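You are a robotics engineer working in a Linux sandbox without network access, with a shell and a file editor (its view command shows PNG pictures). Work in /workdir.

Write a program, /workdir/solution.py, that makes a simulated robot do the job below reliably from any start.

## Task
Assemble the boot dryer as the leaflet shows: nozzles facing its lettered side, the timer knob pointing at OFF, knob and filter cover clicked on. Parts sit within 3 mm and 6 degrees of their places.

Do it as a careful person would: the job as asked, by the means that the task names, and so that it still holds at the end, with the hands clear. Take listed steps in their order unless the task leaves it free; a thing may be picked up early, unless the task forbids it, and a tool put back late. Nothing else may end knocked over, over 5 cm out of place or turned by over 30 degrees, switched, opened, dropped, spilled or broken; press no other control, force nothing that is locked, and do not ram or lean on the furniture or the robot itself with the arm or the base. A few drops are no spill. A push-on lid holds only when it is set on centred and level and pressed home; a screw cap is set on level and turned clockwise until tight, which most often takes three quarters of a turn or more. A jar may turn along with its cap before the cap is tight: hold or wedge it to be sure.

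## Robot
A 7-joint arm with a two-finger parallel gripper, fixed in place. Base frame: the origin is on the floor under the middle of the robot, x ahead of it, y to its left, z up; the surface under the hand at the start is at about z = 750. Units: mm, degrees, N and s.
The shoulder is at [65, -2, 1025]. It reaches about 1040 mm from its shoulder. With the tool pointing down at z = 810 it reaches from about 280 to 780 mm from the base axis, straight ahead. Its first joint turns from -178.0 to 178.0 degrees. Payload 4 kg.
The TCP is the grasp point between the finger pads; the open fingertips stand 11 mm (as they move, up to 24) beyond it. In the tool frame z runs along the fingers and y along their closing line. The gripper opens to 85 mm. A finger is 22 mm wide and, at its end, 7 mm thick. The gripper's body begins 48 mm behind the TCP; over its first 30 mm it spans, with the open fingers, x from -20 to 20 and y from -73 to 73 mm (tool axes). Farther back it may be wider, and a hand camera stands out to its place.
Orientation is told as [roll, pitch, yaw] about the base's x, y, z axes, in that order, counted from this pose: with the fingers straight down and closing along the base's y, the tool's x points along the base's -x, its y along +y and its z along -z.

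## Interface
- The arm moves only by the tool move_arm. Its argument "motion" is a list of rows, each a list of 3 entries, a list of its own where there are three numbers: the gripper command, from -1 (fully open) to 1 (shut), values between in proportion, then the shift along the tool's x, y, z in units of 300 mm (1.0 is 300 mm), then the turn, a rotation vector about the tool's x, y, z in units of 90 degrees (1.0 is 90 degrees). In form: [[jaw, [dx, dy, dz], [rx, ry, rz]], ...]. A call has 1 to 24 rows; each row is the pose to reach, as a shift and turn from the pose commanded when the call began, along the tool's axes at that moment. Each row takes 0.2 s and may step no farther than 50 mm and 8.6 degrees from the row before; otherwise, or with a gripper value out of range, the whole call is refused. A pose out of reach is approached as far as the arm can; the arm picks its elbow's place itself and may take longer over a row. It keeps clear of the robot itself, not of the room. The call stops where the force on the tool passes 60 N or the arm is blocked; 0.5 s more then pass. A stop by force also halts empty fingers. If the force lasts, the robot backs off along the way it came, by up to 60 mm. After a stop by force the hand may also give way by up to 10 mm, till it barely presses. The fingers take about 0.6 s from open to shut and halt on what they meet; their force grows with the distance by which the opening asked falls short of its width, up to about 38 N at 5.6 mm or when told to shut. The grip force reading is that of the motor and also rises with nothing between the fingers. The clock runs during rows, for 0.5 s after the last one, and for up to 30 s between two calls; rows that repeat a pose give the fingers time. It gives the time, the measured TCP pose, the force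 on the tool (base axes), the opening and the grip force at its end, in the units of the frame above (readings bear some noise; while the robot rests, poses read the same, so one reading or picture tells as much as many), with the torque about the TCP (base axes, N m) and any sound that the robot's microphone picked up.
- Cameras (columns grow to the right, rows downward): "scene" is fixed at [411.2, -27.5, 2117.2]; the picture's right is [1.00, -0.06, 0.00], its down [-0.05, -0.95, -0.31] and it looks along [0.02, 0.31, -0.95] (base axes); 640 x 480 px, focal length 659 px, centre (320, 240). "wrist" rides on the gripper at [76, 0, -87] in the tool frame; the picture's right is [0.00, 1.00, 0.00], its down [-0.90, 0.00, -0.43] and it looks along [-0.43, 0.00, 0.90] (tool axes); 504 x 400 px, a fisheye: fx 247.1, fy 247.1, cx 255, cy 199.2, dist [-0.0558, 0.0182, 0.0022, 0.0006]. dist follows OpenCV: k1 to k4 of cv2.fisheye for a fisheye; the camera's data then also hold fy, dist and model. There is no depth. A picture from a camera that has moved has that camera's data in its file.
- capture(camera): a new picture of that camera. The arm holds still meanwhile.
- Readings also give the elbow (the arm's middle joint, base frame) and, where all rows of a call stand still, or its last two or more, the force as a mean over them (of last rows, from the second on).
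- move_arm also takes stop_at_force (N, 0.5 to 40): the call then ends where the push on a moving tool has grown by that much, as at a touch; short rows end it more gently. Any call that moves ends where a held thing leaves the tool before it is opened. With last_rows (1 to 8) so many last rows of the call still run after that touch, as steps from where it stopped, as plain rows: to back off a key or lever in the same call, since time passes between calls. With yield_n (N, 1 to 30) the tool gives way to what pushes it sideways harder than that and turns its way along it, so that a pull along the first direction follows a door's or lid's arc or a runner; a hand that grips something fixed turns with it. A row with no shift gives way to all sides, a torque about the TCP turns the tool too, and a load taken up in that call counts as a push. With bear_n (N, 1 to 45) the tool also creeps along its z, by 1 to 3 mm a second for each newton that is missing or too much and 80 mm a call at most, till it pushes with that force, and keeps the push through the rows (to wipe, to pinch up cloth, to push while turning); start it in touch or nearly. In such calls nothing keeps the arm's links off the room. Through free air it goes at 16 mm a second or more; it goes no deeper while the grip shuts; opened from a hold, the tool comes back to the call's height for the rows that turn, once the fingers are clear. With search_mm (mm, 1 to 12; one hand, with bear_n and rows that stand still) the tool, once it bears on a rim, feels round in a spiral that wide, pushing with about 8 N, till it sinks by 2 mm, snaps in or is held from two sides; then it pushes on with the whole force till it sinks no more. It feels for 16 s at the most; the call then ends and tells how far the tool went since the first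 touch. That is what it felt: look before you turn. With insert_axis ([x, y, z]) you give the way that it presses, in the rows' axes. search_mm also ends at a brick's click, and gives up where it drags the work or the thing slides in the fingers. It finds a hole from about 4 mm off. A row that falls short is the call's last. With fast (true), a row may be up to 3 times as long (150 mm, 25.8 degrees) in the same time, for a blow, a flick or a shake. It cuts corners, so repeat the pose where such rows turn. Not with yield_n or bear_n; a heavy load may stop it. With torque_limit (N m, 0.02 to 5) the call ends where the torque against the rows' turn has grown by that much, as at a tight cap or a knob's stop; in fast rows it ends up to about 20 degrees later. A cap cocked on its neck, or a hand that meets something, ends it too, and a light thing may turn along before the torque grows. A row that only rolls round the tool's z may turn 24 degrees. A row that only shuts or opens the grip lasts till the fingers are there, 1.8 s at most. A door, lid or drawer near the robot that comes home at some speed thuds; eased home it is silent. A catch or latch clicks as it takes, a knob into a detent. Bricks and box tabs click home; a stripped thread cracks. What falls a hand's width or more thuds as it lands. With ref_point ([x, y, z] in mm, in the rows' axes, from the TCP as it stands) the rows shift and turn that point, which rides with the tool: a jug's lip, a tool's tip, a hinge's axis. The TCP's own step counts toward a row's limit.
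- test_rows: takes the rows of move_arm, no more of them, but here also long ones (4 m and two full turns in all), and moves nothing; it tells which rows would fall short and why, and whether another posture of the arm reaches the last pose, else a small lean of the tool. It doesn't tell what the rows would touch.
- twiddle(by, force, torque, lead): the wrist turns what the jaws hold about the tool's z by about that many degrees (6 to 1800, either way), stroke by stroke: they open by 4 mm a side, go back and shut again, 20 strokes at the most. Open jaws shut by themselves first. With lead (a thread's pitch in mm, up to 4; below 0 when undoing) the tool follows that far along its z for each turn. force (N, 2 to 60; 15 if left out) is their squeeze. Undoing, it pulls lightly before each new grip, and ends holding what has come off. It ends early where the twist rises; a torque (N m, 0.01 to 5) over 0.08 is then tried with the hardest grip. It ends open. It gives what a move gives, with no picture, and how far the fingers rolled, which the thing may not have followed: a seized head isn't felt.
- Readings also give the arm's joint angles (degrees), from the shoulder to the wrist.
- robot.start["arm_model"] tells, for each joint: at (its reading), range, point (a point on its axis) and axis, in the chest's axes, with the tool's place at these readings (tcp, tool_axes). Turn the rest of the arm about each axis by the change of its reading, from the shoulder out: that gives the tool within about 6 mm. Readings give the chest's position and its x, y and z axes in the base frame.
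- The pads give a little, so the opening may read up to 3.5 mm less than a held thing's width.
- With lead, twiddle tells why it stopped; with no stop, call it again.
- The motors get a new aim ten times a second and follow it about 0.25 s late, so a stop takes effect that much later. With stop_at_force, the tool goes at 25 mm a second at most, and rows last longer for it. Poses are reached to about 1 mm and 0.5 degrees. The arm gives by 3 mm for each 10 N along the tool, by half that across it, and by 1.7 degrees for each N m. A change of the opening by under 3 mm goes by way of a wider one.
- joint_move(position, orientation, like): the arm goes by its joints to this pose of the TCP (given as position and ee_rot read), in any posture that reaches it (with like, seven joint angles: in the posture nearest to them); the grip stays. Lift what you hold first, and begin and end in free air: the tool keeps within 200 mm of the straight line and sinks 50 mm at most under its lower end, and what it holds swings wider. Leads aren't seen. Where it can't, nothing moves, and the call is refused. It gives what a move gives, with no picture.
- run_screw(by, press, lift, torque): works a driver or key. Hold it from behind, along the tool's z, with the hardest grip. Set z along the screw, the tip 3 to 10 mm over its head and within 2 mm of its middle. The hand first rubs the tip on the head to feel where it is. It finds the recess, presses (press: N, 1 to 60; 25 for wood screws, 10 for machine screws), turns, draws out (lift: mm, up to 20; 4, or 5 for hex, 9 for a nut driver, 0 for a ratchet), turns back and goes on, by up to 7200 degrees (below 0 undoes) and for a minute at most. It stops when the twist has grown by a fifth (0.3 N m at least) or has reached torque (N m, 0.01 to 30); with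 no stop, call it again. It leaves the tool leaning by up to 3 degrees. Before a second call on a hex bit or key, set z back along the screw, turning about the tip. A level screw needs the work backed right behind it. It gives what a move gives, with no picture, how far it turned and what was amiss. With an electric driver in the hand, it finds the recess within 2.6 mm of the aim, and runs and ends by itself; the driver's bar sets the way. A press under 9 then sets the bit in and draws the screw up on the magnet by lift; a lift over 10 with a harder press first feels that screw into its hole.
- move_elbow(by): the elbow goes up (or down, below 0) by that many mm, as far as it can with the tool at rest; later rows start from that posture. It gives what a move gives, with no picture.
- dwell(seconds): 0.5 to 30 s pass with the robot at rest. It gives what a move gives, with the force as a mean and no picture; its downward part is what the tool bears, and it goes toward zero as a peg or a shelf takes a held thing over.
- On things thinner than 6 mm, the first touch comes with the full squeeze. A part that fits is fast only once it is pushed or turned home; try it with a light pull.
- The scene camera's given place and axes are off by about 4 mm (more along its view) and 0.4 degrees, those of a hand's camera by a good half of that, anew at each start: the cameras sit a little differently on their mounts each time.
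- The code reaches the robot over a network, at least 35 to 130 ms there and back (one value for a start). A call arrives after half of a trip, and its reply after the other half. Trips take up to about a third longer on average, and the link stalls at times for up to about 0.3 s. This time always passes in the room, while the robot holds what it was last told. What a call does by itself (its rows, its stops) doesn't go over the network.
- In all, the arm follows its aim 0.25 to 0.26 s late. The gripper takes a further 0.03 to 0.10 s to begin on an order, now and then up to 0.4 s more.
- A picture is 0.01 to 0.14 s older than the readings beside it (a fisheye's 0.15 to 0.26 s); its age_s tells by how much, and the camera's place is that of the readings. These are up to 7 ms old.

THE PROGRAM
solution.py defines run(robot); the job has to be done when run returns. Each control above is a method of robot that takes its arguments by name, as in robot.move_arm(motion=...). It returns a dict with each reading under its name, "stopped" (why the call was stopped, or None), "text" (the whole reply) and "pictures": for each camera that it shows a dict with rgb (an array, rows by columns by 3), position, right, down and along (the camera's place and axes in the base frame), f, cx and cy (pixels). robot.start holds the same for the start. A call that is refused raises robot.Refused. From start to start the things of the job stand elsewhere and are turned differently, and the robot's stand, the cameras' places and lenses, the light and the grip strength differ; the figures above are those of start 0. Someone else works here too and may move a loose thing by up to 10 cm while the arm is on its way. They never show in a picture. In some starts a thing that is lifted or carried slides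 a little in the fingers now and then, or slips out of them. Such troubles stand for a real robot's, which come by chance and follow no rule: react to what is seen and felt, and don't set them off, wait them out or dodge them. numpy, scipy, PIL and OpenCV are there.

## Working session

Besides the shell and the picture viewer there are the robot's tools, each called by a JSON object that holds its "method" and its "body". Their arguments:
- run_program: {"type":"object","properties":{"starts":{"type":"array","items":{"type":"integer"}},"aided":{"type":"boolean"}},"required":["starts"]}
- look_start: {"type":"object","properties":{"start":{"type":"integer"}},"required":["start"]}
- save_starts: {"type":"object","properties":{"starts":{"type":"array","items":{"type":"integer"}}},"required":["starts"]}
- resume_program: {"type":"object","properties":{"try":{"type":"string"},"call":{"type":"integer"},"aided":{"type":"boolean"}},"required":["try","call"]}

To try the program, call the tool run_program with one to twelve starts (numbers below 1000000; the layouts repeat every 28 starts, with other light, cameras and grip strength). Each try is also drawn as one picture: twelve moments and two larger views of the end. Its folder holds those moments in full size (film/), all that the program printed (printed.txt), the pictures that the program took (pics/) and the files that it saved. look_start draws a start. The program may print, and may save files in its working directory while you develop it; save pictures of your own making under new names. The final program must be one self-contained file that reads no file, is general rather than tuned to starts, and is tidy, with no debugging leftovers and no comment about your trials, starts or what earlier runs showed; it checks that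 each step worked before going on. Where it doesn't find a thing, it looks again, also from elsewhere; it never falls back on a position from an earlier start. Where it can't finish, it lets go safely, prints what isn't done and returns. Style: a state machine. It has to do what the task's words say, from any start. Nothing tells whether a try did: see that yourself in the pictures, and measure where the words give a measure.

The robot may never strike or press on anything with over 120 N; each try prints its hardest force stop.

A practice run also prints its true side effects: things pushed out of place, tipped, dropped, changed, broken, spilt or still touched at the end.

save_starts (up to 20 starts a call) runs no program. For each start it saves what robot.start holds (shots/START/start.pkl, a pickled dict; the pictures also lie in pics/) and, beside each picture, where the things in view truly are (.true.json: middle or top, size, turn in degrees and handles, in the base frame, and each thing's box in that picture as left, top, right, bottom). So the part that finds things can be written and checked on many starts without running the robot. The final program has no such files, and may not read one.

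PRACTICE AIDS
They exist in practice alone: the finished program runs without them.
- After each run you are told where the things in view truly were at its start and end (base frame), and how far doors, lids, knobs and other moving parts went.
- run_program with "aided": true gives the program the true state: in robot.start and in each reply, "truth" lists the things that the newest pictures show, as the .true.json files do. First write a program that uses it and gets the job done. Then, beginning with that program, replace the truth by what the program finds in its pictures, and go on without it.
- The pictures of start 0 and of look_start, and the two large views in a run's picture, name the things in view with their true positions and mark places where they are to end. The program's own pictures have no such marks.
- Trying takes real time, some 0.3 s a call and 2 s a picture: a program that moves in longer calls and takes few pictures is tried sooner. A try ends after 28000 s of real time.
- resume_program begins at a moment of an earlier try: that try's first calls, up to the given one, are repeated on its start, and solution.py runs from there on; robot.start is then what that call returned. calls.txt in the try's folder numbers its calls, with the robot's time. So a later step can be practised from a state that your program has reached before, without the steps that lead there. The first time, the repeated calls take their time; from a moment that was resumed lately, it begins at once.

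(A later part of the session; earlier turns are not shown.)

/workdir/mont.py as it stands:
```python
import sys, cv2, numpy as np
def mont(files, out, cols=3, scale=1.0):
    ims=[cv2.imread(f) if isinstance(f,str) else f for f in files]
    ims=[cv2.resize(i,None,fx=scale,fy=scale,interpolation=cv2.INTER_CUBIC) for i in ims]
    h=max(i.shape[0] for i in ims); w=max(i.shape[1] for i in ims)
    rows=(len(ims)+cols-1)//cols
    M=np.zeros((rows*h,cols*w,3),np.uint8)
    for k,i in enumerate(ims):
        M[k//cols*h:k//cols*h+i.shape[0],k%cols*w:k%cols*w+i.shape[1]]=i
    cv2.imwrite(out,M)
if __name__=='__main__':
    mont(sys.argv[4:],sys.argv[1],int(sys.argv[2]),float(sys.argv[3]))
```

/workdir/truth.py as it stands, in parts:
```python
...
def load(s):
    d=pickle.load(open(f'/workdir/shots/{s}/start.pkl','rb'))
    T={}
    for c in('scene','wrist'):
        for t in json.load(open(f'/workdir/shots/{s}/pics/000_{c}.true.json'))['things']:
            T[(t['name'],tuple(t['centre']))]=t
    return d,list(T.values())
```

View /workdir/v/a.png

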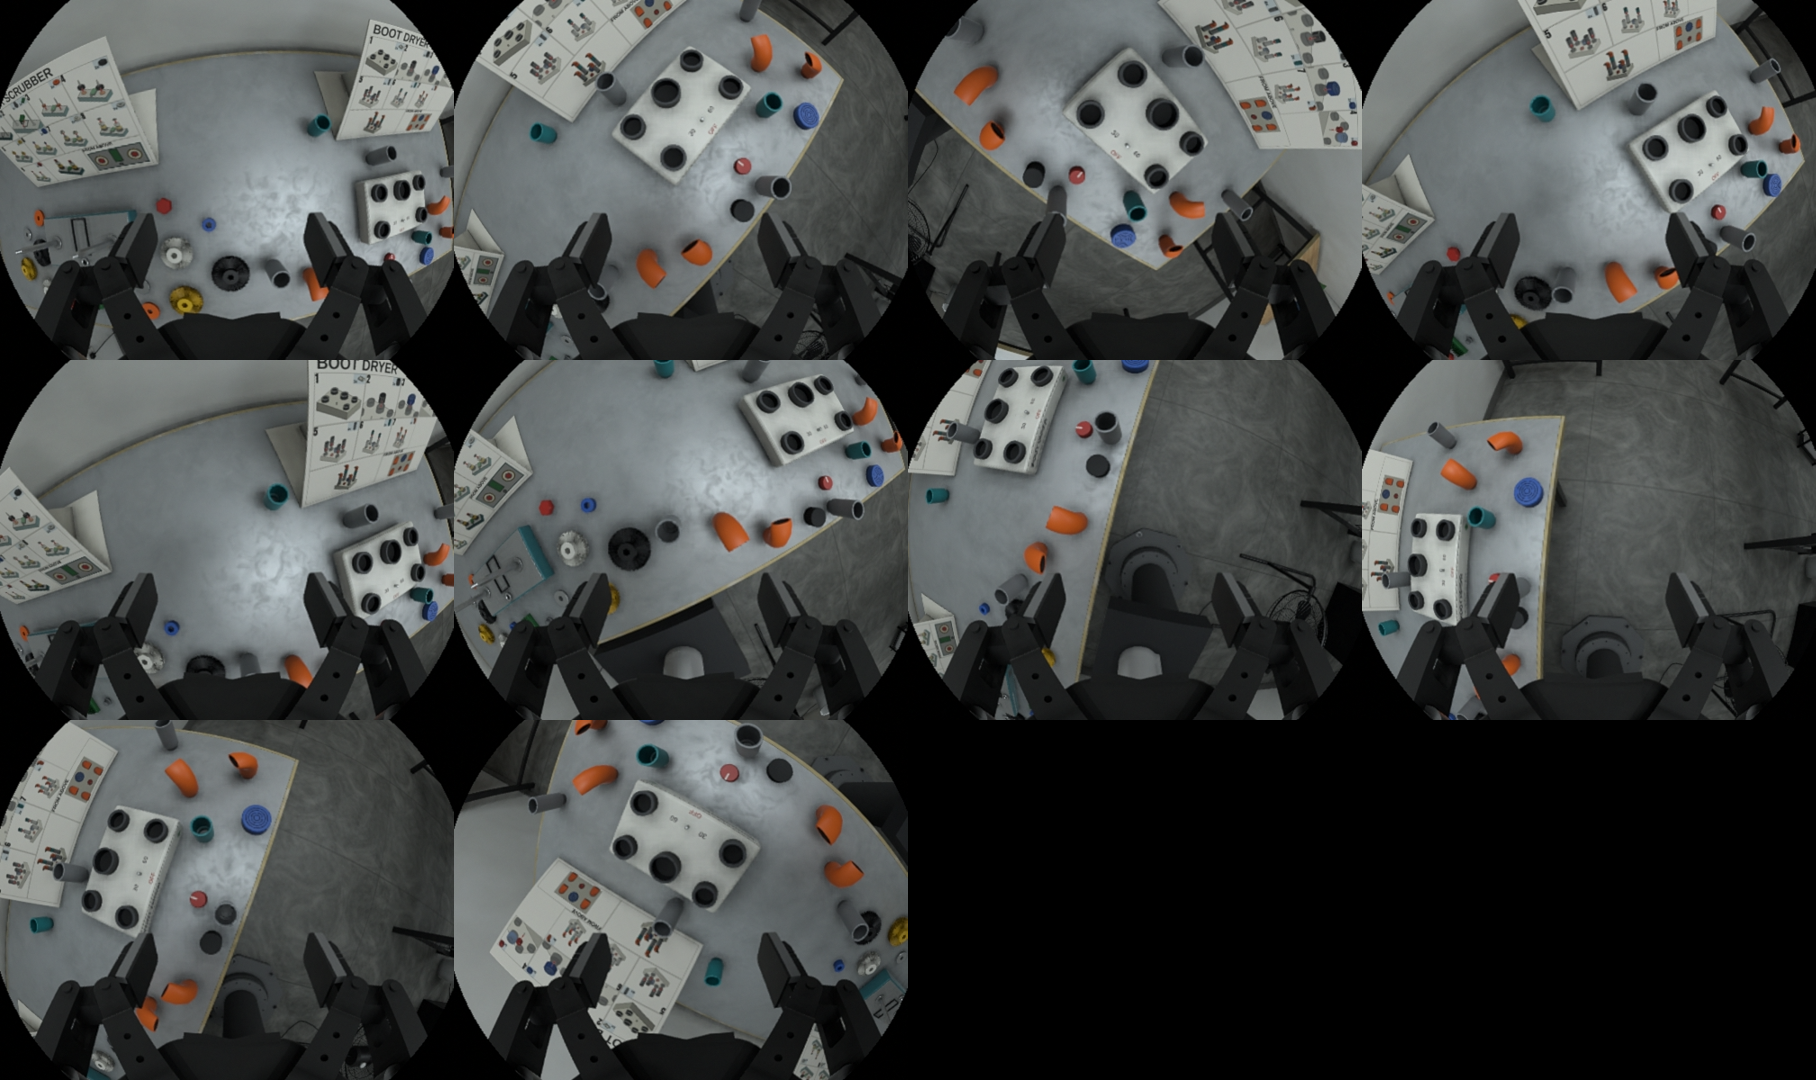

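{"method": "run_program", "body": {"starts": [2,9,12,17,24,27,48,43], "aided": true}}

```text
start 2: the program ran to its end; ended at 33 s after 21 calls; force stops 0; side effects: none; picture: runs/011_start2/film.png
truly, at the start (base frame, mm): boot dryer base middle [535.0, 266.0, 787.0], turned -129.0 degrees; grey air tube middle [384.0, 340.0, 798.0], turned 48.0 degrees; orange nozzle middle [216.0, 276.0, 792.0], turned 150.0 degrees; grey air tube middle [718.0, 184.0, 798.0], turned 96.0 degrees; orange nozzle middle [601.0, -3.0, 792.0], turned 34.0 degrees; grey air tube middle [209.0, 425.0, 798.0], turned -127.0 degrees; teal extension tube middle [292.0, 565.0, 783.0], turned -5.0 degrees; orange nozzle middle [365.0, 446.0, 792.0], turned -179.0 degrees; grey air tube middle [743.0, 93.0, 798.0], turned -15.0 degrees; teal extension tube middle [825.0, 164.0, 783.0], turned -91.0 degrees; orange nozzle middle [631.0, 112.0, 792.0], turned 137.0 degrees; black odour filter middle [367.0, 180.0, 767.0], turned -44.0 degrees; blue filter cover middle [497.0, 45.0, 762.0], turned 9.0 degrees; red timer knob middle [424.0, 106.0, 759.0], turned -62.0 degrees
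truly, at the end (base frame, mm): boot dryer base middle [535.0, 266.0, 787.0], turned -129.0 degrees; grey air tube middle [384.0, 340.0, 798.0], turned 48.0 degrees; orange nozzle middle [216.0, 276.0, 792.0], turned 150.0 degrees; grey air tube middle [718.0, 184.0, 798.0], turned 96.0 degrees; orange nozzle middle [601.0, -3.0, 792.0], turned 34.0 degrees; grey air tube middle [209.0, 425.0, 798.0], turned -127.0 degrees; teal extension tube middle [292.0, 565.0, 783.0], turned -5.0 degrees; orange nozzle middle [365.0, 446.0, 792.0], turned -179.0 degrees; grey air tube middle [743.0, 93.0, 798.0], turned -15.0 degrees; teal extension tube middle [825.0, 164.0, 783.0], turned -91.0 degrees; orange nozzle middle [631.0, 112.0, 792.0], turned 137.0 degrees; black odour filter middle [367.0, 180.0, 767.0], turned -44.0 degrees; blue filter cover middle [497.0, 45.0, 762.0], turned 9.0 degrees; red timer knob middle [424.0, 106.0, 759.0], turned -62.0 degrees; leaflet middle [670.0, 517.0, 883.0], turned -46.0 degrees
True
True [2.0, -1.2, -17.5, 103.6, -1.0, 47.5, 1.3]

start 9: the program ran to its end; ended at 33 s after 21 calls; force stops 0; side effects: none; picture: runs/011_start9/film.png
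truly, at the start (base frame, mm): boot dryer base middle [526.0, 292.0, 787.0], turned 150.0 degrees; grey air tube middle [387.0, 170.0, 798.0], turned -32.0 degrees; orange nozzle middle [266.0, 329.0, 792.0], turned -48.0 degrees; grey air tube middle [732.0, 144.0, 798.0], turned 92.0 degrees; orange nozzle middle [578.0, -22.0, 792.0], turned -169.0 degrees; grey air tube middle [305.0, 260.0, 798.0], turned 45.0 degrees; teal extension tube middle [360.0, 514.0, 783.0], turned -134.0 degrees; orange nozzle middle [221.0, 409.0, 792.0], turned -14.0 degrees; grey air tube middle [860.0, 184.0, 798.0], turned -6.0 degrees; teal extension tube middle [639.0, 62.0, 783.0], turned 114.0 degrees; orange nozzle middle [746.0, 48.0, 792.0], turned -77.0 degrees; black odour filter middle [329.0, 382.0, 767.0], turned -20.0 degrees; blue filter cover middle [501.0, 55.0, 762.0], turned -17.0 degrees; red timer knob middle [296.0, 178.0, 759.0], turned -68.0 degrees; black brush middle [145.0, 506.0, 766.0], turned -68.0 degrees
truly, at the end (base frame, mm): boot dryer base middle [526.0, 292.0, 787.0], turned 150.0 degrees; grey air tube middle [387.0, 170.0, 798.0], turned -32.0 degrees; orange nozzle middle [266.0, 329.0, 792.0], turned -48.0 degrees; grey air tube middle [732.0, 144.0, 798.0], turned 92.0 degrees; orange nozzle middle [578.0, -22.0, 792.0], turned -169.0 degrees; grey air tube middle [305.0, 260.0, 798.0], turned 45.0 degrees; teal extension tube middle [360.0, 514.0, 783.0], turned -134.0 degrees; orange nozzle middle [221.0, 409.0, 792.0], turned -14.0 degrees; grey air tube middle [860.0, 184.0, 798.0], turned -6.0 degrees; teal extension tube middle [639.0, 62.0, 783.0], turned 114.0 degrees; orange nozzle middle [746.0, 48.0, 792.0], turned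 -77.0 degrees; black odour filter middle [329.0, 382.0, 767.0], turned -20.0 degrees; blue filter cover middle [501.0, 55.0, 762.0], turned -17.0 degrees; red timer knob middle [296.0, 178.0, 759.0], turned -68.0 degrees; leaflet middle [660.0, 511.0, 883.0], turned -55.0 degrees
True
True [65.6, -1.4, -1.4, 103.7, -0.1, 48.1, 0.5]

start 12: the program ran to its end; ended at 34 s after 21 calls; force stops 0; side effects: none; picture: runs/011_start12/film.png
truly, at the start (base frame, mm): boot dryer base middle [690.0, 148.0, 787.0], turned -94.0 degrees; grey air tube middle [474.0, 264.0, 798.0], turned 166.0 degrees; orange nozzle middle [559.0, 323.0, 792.0], turned -56.0 degrees; grey air tube middle [833.0, 131.0, 798.0], turned -174.0 degrees; orange nozzle middle [543.0, -45.0, 792.0], turned -138.0 degrees; grey air tube middle [762.0, 437.0, 798.0], turned -24.0 degrees; teal extension tube middle [595.0, 425.0, 783.0], turned 111.0 degrees; orange nozzle middle [676.0, 371.0, 792.0], turned -123.0 degrees; grey air tube middle [756.0, -163.0, 798.0], turned -148.0 degrees; teal extension tube middle [627.0, -78.0, 783.0], turned -65.0 degrees; orange nozzle middle [512.0, -194.0, 792.0], turned -123.0 degrees; black odour filter middle [538.0, 221.0, 767.0], turned -111.0 degrees; blue filter cover middle [550.0, 120.0, 762.0], turned 169.0 degrees; red timer knob middle [466.0, 124.0, 759.0], turned -122.0 degrees
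truly, at the end (base frame, mm): boot dryer base middle [690.0, 148.0, 787.0], turned -94.0 degrees; grey air tube middle [474.0, 264.0, 798.0], turned 166.0 degrees; orange nozzle middle [559.0, 323.0, 792.0], turned -56.0 degrees; grey air tube middle [833.0, 131.0, 798.0], turned -174.0 degrees; orange nozzle middle [543.0, -45.0, 792.0], turned -138.0 degrees; grey air tube middle [762.0, 437.0, 798.0], turned -24.0 degrees; teal extension tube middle [595.0, 425.0, 783.0], turned 111.0 degrees; orange nozzle middle [676.0, 371.0, 792.0], turned -123.0 degrees; grey air tube middle [756.0, -163.0, 798.0], turned -148.0 degrees; teal extension tube middle [627.0, -78.0, 783.0], turned -65.0 degrees; orange nozzle middle [512.0, -194.0, 792.0], turned -123.0 degrees; black odour filter middle [538.0, 221.0, 767.0], turned -111.0 degrees; blue filter cover middle [550.0, 120.0, 762.0], turned 169.0 degrees; red timer knob middle [466.0, 124.0, 759.0], turned -122.0 degrees; leaflet middle [978.0, 136.0, 883.0], turned -89.0 degrees
True
True [-12.1, -1.9, 12.1, 104.2, 0.3, 47.7, -0.2]

start 17: the program ran to its end; ended at 33 s after 21 calls; force stops 0; side effects: none; picture: runs/011_start17/film.png
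truly, at the start (base frame, mm): boot dryer base middle [456.0, 556.0, 787.0], turned -58.0 degrees; grey air tube middle [393.0, 881.0, 798.0], turned 92.0 degrees; orange nozzle middle [182.0, 544.0, 792.0], turned 49.0 degrees; grey air tube middle [417.0, 367.0, 798.0], turned -6.0 degrees; orange nozzle middle [441.0, 283.0, 792.0], turned -144.0 degrees; grey air tube middle [200.0, 631.0, 798.0], turned 78.0 degrees; teal extension tube middle [286.0, 392.0, 783.0], turned -79.0 degrees; orange nozzle middle [275.0, 687.0, 792.0], turned -65.0 degrees; grey air tube middle [682.0, 293.0, 798.0], turned -40.0 degrees; teal extension tube middle [710.0, 411.0, 783.0], turned 96.0 degrees; orange nozzle middle [631.0, 350.0, 792.0], turned 89.0 degrees; black odour filter middle [259.0, 462.0, 767.0], turned -62.0 degrees; blue filter cover middle [343.0, 338.0, 762.0], turned 50.0 degrees; red timer knob middle [351.0, 467.0, 759.0], turned 2.0 degrees
truly, at the end (base frame, mm): boot dryer base middle [456.0, 556.0, 787.0], turned -58.0 degrees; grey air tube middle [393.0, 881.0, 798.0], turned 92.0 degrees; orange nozzle middle [182.0, 544.0, 792.0], turned 49.0 degrees; grey air tube middle [417.0, 367.0, 798.0], turned -6.0 degrees; orange nozzle middle [441.0, 283.0, 792.0], turned -144.0 degrees; grey air tube middle [200.0, 631.0, 798.0], turned 78.0 degrees; teal extension tube middle [286.0, 392.0, 783.0], turned -79.0 degrees; orange nozzle middle [275.0, 687.0, 792.0], turned -65.0 degrees; grey air tube middle [682.0, 293.0, 798.0], turned -40.0 degrees; teal extension tube middle [710.0, 411.0, 783.0], turned 96.0 degrees; orange nozzle middle [631.0, 350.0, 792.0], turned 89.0 degrees; black odour filter middle [259.0, 462.0, 767.0], turned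 -62.0 degrees; blue filter cover middle [343.0, 338.0, 762.0], turned 50.0 degrees; red timer knob middle [351.0, 467.0, 759.0], turned 2.0 degrees; leaflet middle [667.0, 696.0, 883.0], turned -52.0 degrees
True
True [74.2, -1.7, 3.7, 104.0, -0.3, 47.7, 0.5]

start 24: the program ran to its end; ended at 34 s after 21 calls; force stops 0; side effects: none; picture: runs/011_start24/film.png
truly, at the start (base frame, mm): boot dryer base middle [453.0, 414.0, 787.0], turned 37.0 degrees; grey air tube middle [425.0, 593.0, 798.0], turned -112.0 degrees; orange nozzle middle [172.0, 516.0, 792.0], turned -15.0 degrees; grey air tube middle [309.0, 219.0, 798.0], turned -115.0 degrees; orange nozzle middle [405.0, 176.0, 792.0], turned -155.0 degrees; grey air tube middle [313.0, 499.0, 798.0], turned 55.0 degrees; teal extension tube middle [71.0, 494.0, 783.0], turned 161.0 degrees; orange nozzle middle [302.0, 631.0, 792.0], turned -169.0 degrees; grey air tube middle [484.0, 71.0, 798.0], turned -55.0 degrees; teal extension tube middle [384.0, 538.0, 783.0], turned -116.0 degrees; orange nozzle middle [585.0, 255.0, 792.0], turned 65.0 degrees; black odour filter middle [201.0, 390.0, 767.0], turned -63.0 degrees; blue filter cover middle [357.0, 270.0, 762.0], turned -44.0 degrees; red timer knob middle [252.0, 313.0, 759.0], turned 139.0 degrees
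truly, at the end (base frame, mm): boot dryer base middle [453.0, 414.0, 787.0], turned 37.0 degrees; grey air tube middle [425.0, 593.0, 798.0], turned -112.0 degrees; orange nozzle middle [172.0, 516.0, 792.0], turned -15.0 degrees; grey air tube middle [309.0, 219.0, 798.0], turned -115.0 degrees; orange nozzle middle [405.0, 176.0, 792.0], turned -155.0 degrees; grey air tube middle [313.0, 499.0, 798.0], turned 55.0 degrees; teal extension tube middle [71.0, 494.0, 783.0], turned 161.0 degrees; orange nozzle middle [302.0, 631.0, 792.0], turned -169.0 degrees; grey air tube middle [484.0, 71.0, 798.0], turned -55.0 degrees; teal extension tube middle [384.0, 538.0, 783.0], turned -116.0 degrees; orange nozzle middle [585.0, 255.0, 792.0], turned 65.0 degrees; black odour filter middle [201.0, 390.0, 767.0], turned -63.0 degrees; blue filter cover middle [357.0, 270.0, 762.0], turned -44.0 degrees; red timer knob middle [252.0, 313.0, 759.0], turned 139.0 degrees; leaflet middle [627.0, 627.0, 883.0], turned -42.0 degrees
True
True [14.8, -2.0, 9.5, 104.4, 0.2, 47.3, 0.3]

start 27: the program ran to its end; ended at 30 s after 21 calls; force stops 0; side effects: none; picture: runs/011_start27/film.png
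truly, at the start (base frame, mm): boot dryer base middle [216.0, -560.0, 787.0], turned -125.0 degrees; grey air tube middle [318.0, -404.0, 798.0], turned -11.0 degrees; orange nozzle middle [223.0, -197.0, 792.0], turned 124.0 degrees; grey air tube middle [4.0, -594.0, 798.0], turned 154.0 degrees; orange nozzle middle [-73.0, -529.0, 792.0], turned -151.0 degrees; grey air tube middle [253.0, -321.0, 798.0], turned -114.0 degrees; teal extension tube middle [500.0, -463.0, 783.0], turned -8.0 degrees; orange nozzle middle [309.0, -228.0, 792.0], turned 148.0 degrees; grey air tube middle [120.0, -724.0, 798.0], turned -30.0 degrees; teal extension tube middle [67.0, -789.0, 783.0], turned -115.0 degrees; orange nozzle middle [-35.0, -708.0, 792.0], turned 172.0 degrees; black odour filter middle [180.0, -387.0, 767.0], turned -166.0 degrees; blue filter cover middle [38.0, -460.0, 762.0], turned 129.0 degrees; red timer knob middle [117.0, -301.0, 759.0], turned -123.0 degrees
truly, at the end (base frame, mm): boot dryer base middle [216.0, -560.0, 787.0], turned -125.0 degrees; grey air tube middle [318.0, -404.0, 798.0], turned -11.0 degrees; orange nozzle middle [223.0, -197.0, 792.0], turned 124.0 degrees; grey air tube middle [4.0, -594.0, 798.0], turned 154.0 degrees; orange nozzle middle [-73.0, -529.0, 792.0], turned -151.0 degrees; grey air tube middle [253.0, -321.0, 798.0], turned -114.0 degrees; teal extension tube middle [500.0, -463.0, 783.0], turned -8.0 degrees; orange nozzle middle [309.0, -228.0, 792.0], turned 148.0 degrees; grey air tube middle [120.0, -724.0, 798.0], turned -30.0 degrees; teal extension tube middle [67.0, -789.0, 783.0], turned -115.0 degrees; orange nozzle middle [-35.0, -708.0, 792.0], turned 172.0 degrees; black odour filter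 middle [180.0, -387.0, 767.0], turned -166.0 degrees; blue filter cover middle [38.0, -460.0, 762.0], turned 129.0 degrees; red timer knob middle [117.0, -301.0, 759.0], turned -123.0 degrees; leaflet middle [375.0, -727.0, 883.0], turned -133.0 degrees
True
True [-102.3, -1.6, 0.1, 104.0, 0.2, 47.6, -0.2]

start 48: the program ran to its end; ended at 33 s after 21 calls; force stops 0; side effects: none; picture: runs/011_start48/film.png
truly, at the start (base frame, mm): boot dryer base middle [400.0, 622.0, 787.0], turned -44.0 degrees; grey air tube middle [344.0, 479.0, 798.0], turned 167.0 degrees; orange nozzle middle [26.0, 635.0, 792.0], turned 162.0 degrees; grey air tube middle [380.0, 251.0, 798.0], turned 56.0 degrees; orange nozzle middle [325.0, 332.0, 792.0], turned 103.0 degrees; grey air tube middle [66.0, 533.0, 798.0], turned -90.0 degrees; teal extension tube middle [88.0, 694.0, 783.0], turned 107.0 degrees; orange nozzle middle [157.0, 663.0, 792.0], turned 45.0 degrees; grey air tube middle [607.0, 407.0, 798.0], turned 40.0 degrees; teal extension tube middle [289.0, 539.0, 783.0], turned 118.0 degrees; orange nozzle middle [526.0, 329.0, 792.0], turned -37.0 degrees; black odour filter middle [177.0, 506.0, 767.0], turned -39.0 degrees; blue filter cover middle [280.0, 409.0, 762.0], turned 124.0 degrees; red timer knob middle [195.0, 397.0, 759.0], turned -141.0 degrees
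truly, at the end (base frame, mm): boot dryer base middle [400.0, 622.0, 787.0], turned -44.0 degrees; grey air tube middle [344.0, 479.0, 798.0], turned 167.0 degrees; orange nozzle middle [26.0, 635.0, 792.0], turned 162.0 degrees; grey air tube middle [380.0, 251.0, 798.0], turned 56.0 degrees; orange nozzle middle [325.0, 332.0, 792.0], turned 103.0 degrees; grey air tube middle [66.0, 533.0, 798.0], turned -90.0 degrees; teal extension tube middle [88.0, 694.0, 783.0], turned 107.0 degrees; orange nozzle middle [157.0, 663.0, 792.0], turned 45.0 degrees; grey air tube middle [607.0, 407.0, 798.0], turned 40.0 degrees; teal extension tube middle [289.0, 539.0, 783.0], turned 118.0 degrees; orange nozzle middle [526.0, 329.0, 792.0], turned -37.0 degrees; black odour filter middle [177.0, 506.0, 767.0], turned -39.0 degrees; blue filter cover middle [280.0, 409.0, 762.0], turned 124.0 degrees; red timer knob middle [195.0, 397.0, 759.0], turned -141.0 degrees; leaflet middle [536.0, 779.0, 883.0], turned -47.0 degrees
True
True [42.4, -1.8, 3.0, 104.2, -0.1, 47.5, 0.4]

start 43: the program ran to its end; ended at 34 s after 21 calls; force stops 0; side effects: none; picture: runs/011_start43/film.png
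truly, at the start (base frame, mm): boot dryer base middle [563.0, 218.0, 787.0], turned -50.0 degrees; grey air tube middle [521.0, 400.0, 798.0], turned 46.0 degrees; orange nozzle middle [339.0, 101.0, 792.0], turned 88.0 degrees; grey air tube middle [617.0, -141.0, 798.0], turned -84.0 degrees; orange nozzle middle [645.0, 29.0, 792.0], turned -82.0 degrees; grey air tube middle [300.0, 355.0, 798.0], turned 126.0 degrees; teal extension tube middle [469.0, 455.0, 783.0], turned 79.0 degrees; orange nozzle middle [432.0, 390.0, 792.0], turned -153.0 degrees; grey air tube middle [760.0, -28.0, 798.0], turned 179.0 degrees; teal extension tube middle [722.0, 136.0, 783.0], turned 91.0 degrees; orange nozzle middle [700.0, -108.0, 792.0], turned -180.0 degrees; black odour filter middle [394.0, 166.0, 767.0], turned -53.0 degrees; blue filter cover middle [491.0, 94.0, 762.0], turned -23.0 degrees; red timer knob middle [487.0, -30.0, 759.0], turned 176.0 degrees
truly, at the end (base frame, mm): boot dryer base middle [563.0, 218.0, 787.0], turned -50.0 degrees; grey air tube middle [521.0, 400.0, 798.0], turned 46.0 degrees; orange nozzle middle [339.0, 101.0, 792.0], turned 88.0 degrees; grey air tube middle [617.0, -141.0, 798.0], turned -84.0 degrees; orange nozzle middle [645.0, 29.0, 792.0], turned -82.0 degrees; grey air tube middle [300.0, 355.0, 798.0], turned 126.0 degrees; teal extension tube middle [469.0, 455.0, 783.0], turned 79.0 degrees; orange nozzle middle [432.0, 390.0, 792.0], turned -153.0 degrees; grey air tube middle [760.0, -28.0, 798.0], turned 179.0 degrees; teal extension tube middle [722.0, 136.0, 783.0], turned 91.0 degrees; orange nozzle middle [700.0, -108.0, 792.0], turned -180.0 degrees; black odour filter middle [394.0, 166.0, 767.0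], turned -53.0 degrees; blue filter cover middle [491.0, 94.0, 762.0], turned -23.0 degrees; red timer knob middle [487.0, -30.0, 759.0], turned 176.0 degrees; leaflet middle [731.0, 441.0, 883.0], turned -38.0 degrees
True
True [-7.7, -1.2, -17.8, 103.7, -1.4, 47.5, 1.5]
```

```bash
cd /workdir && python - <<'EOF'
import pickle,glob
from mont import mont
ims=[]
for f in sorted(glob.glob('runs/011*/survey.pkl')):
    D=pickle.load(open(f,'rb')); ims.append(D['log'][2]['pic']['rgb'][:,:,::-1].copy())
mont(ims,'v/a.png',4,0.9)
EOF
```

```text
(no output)
```

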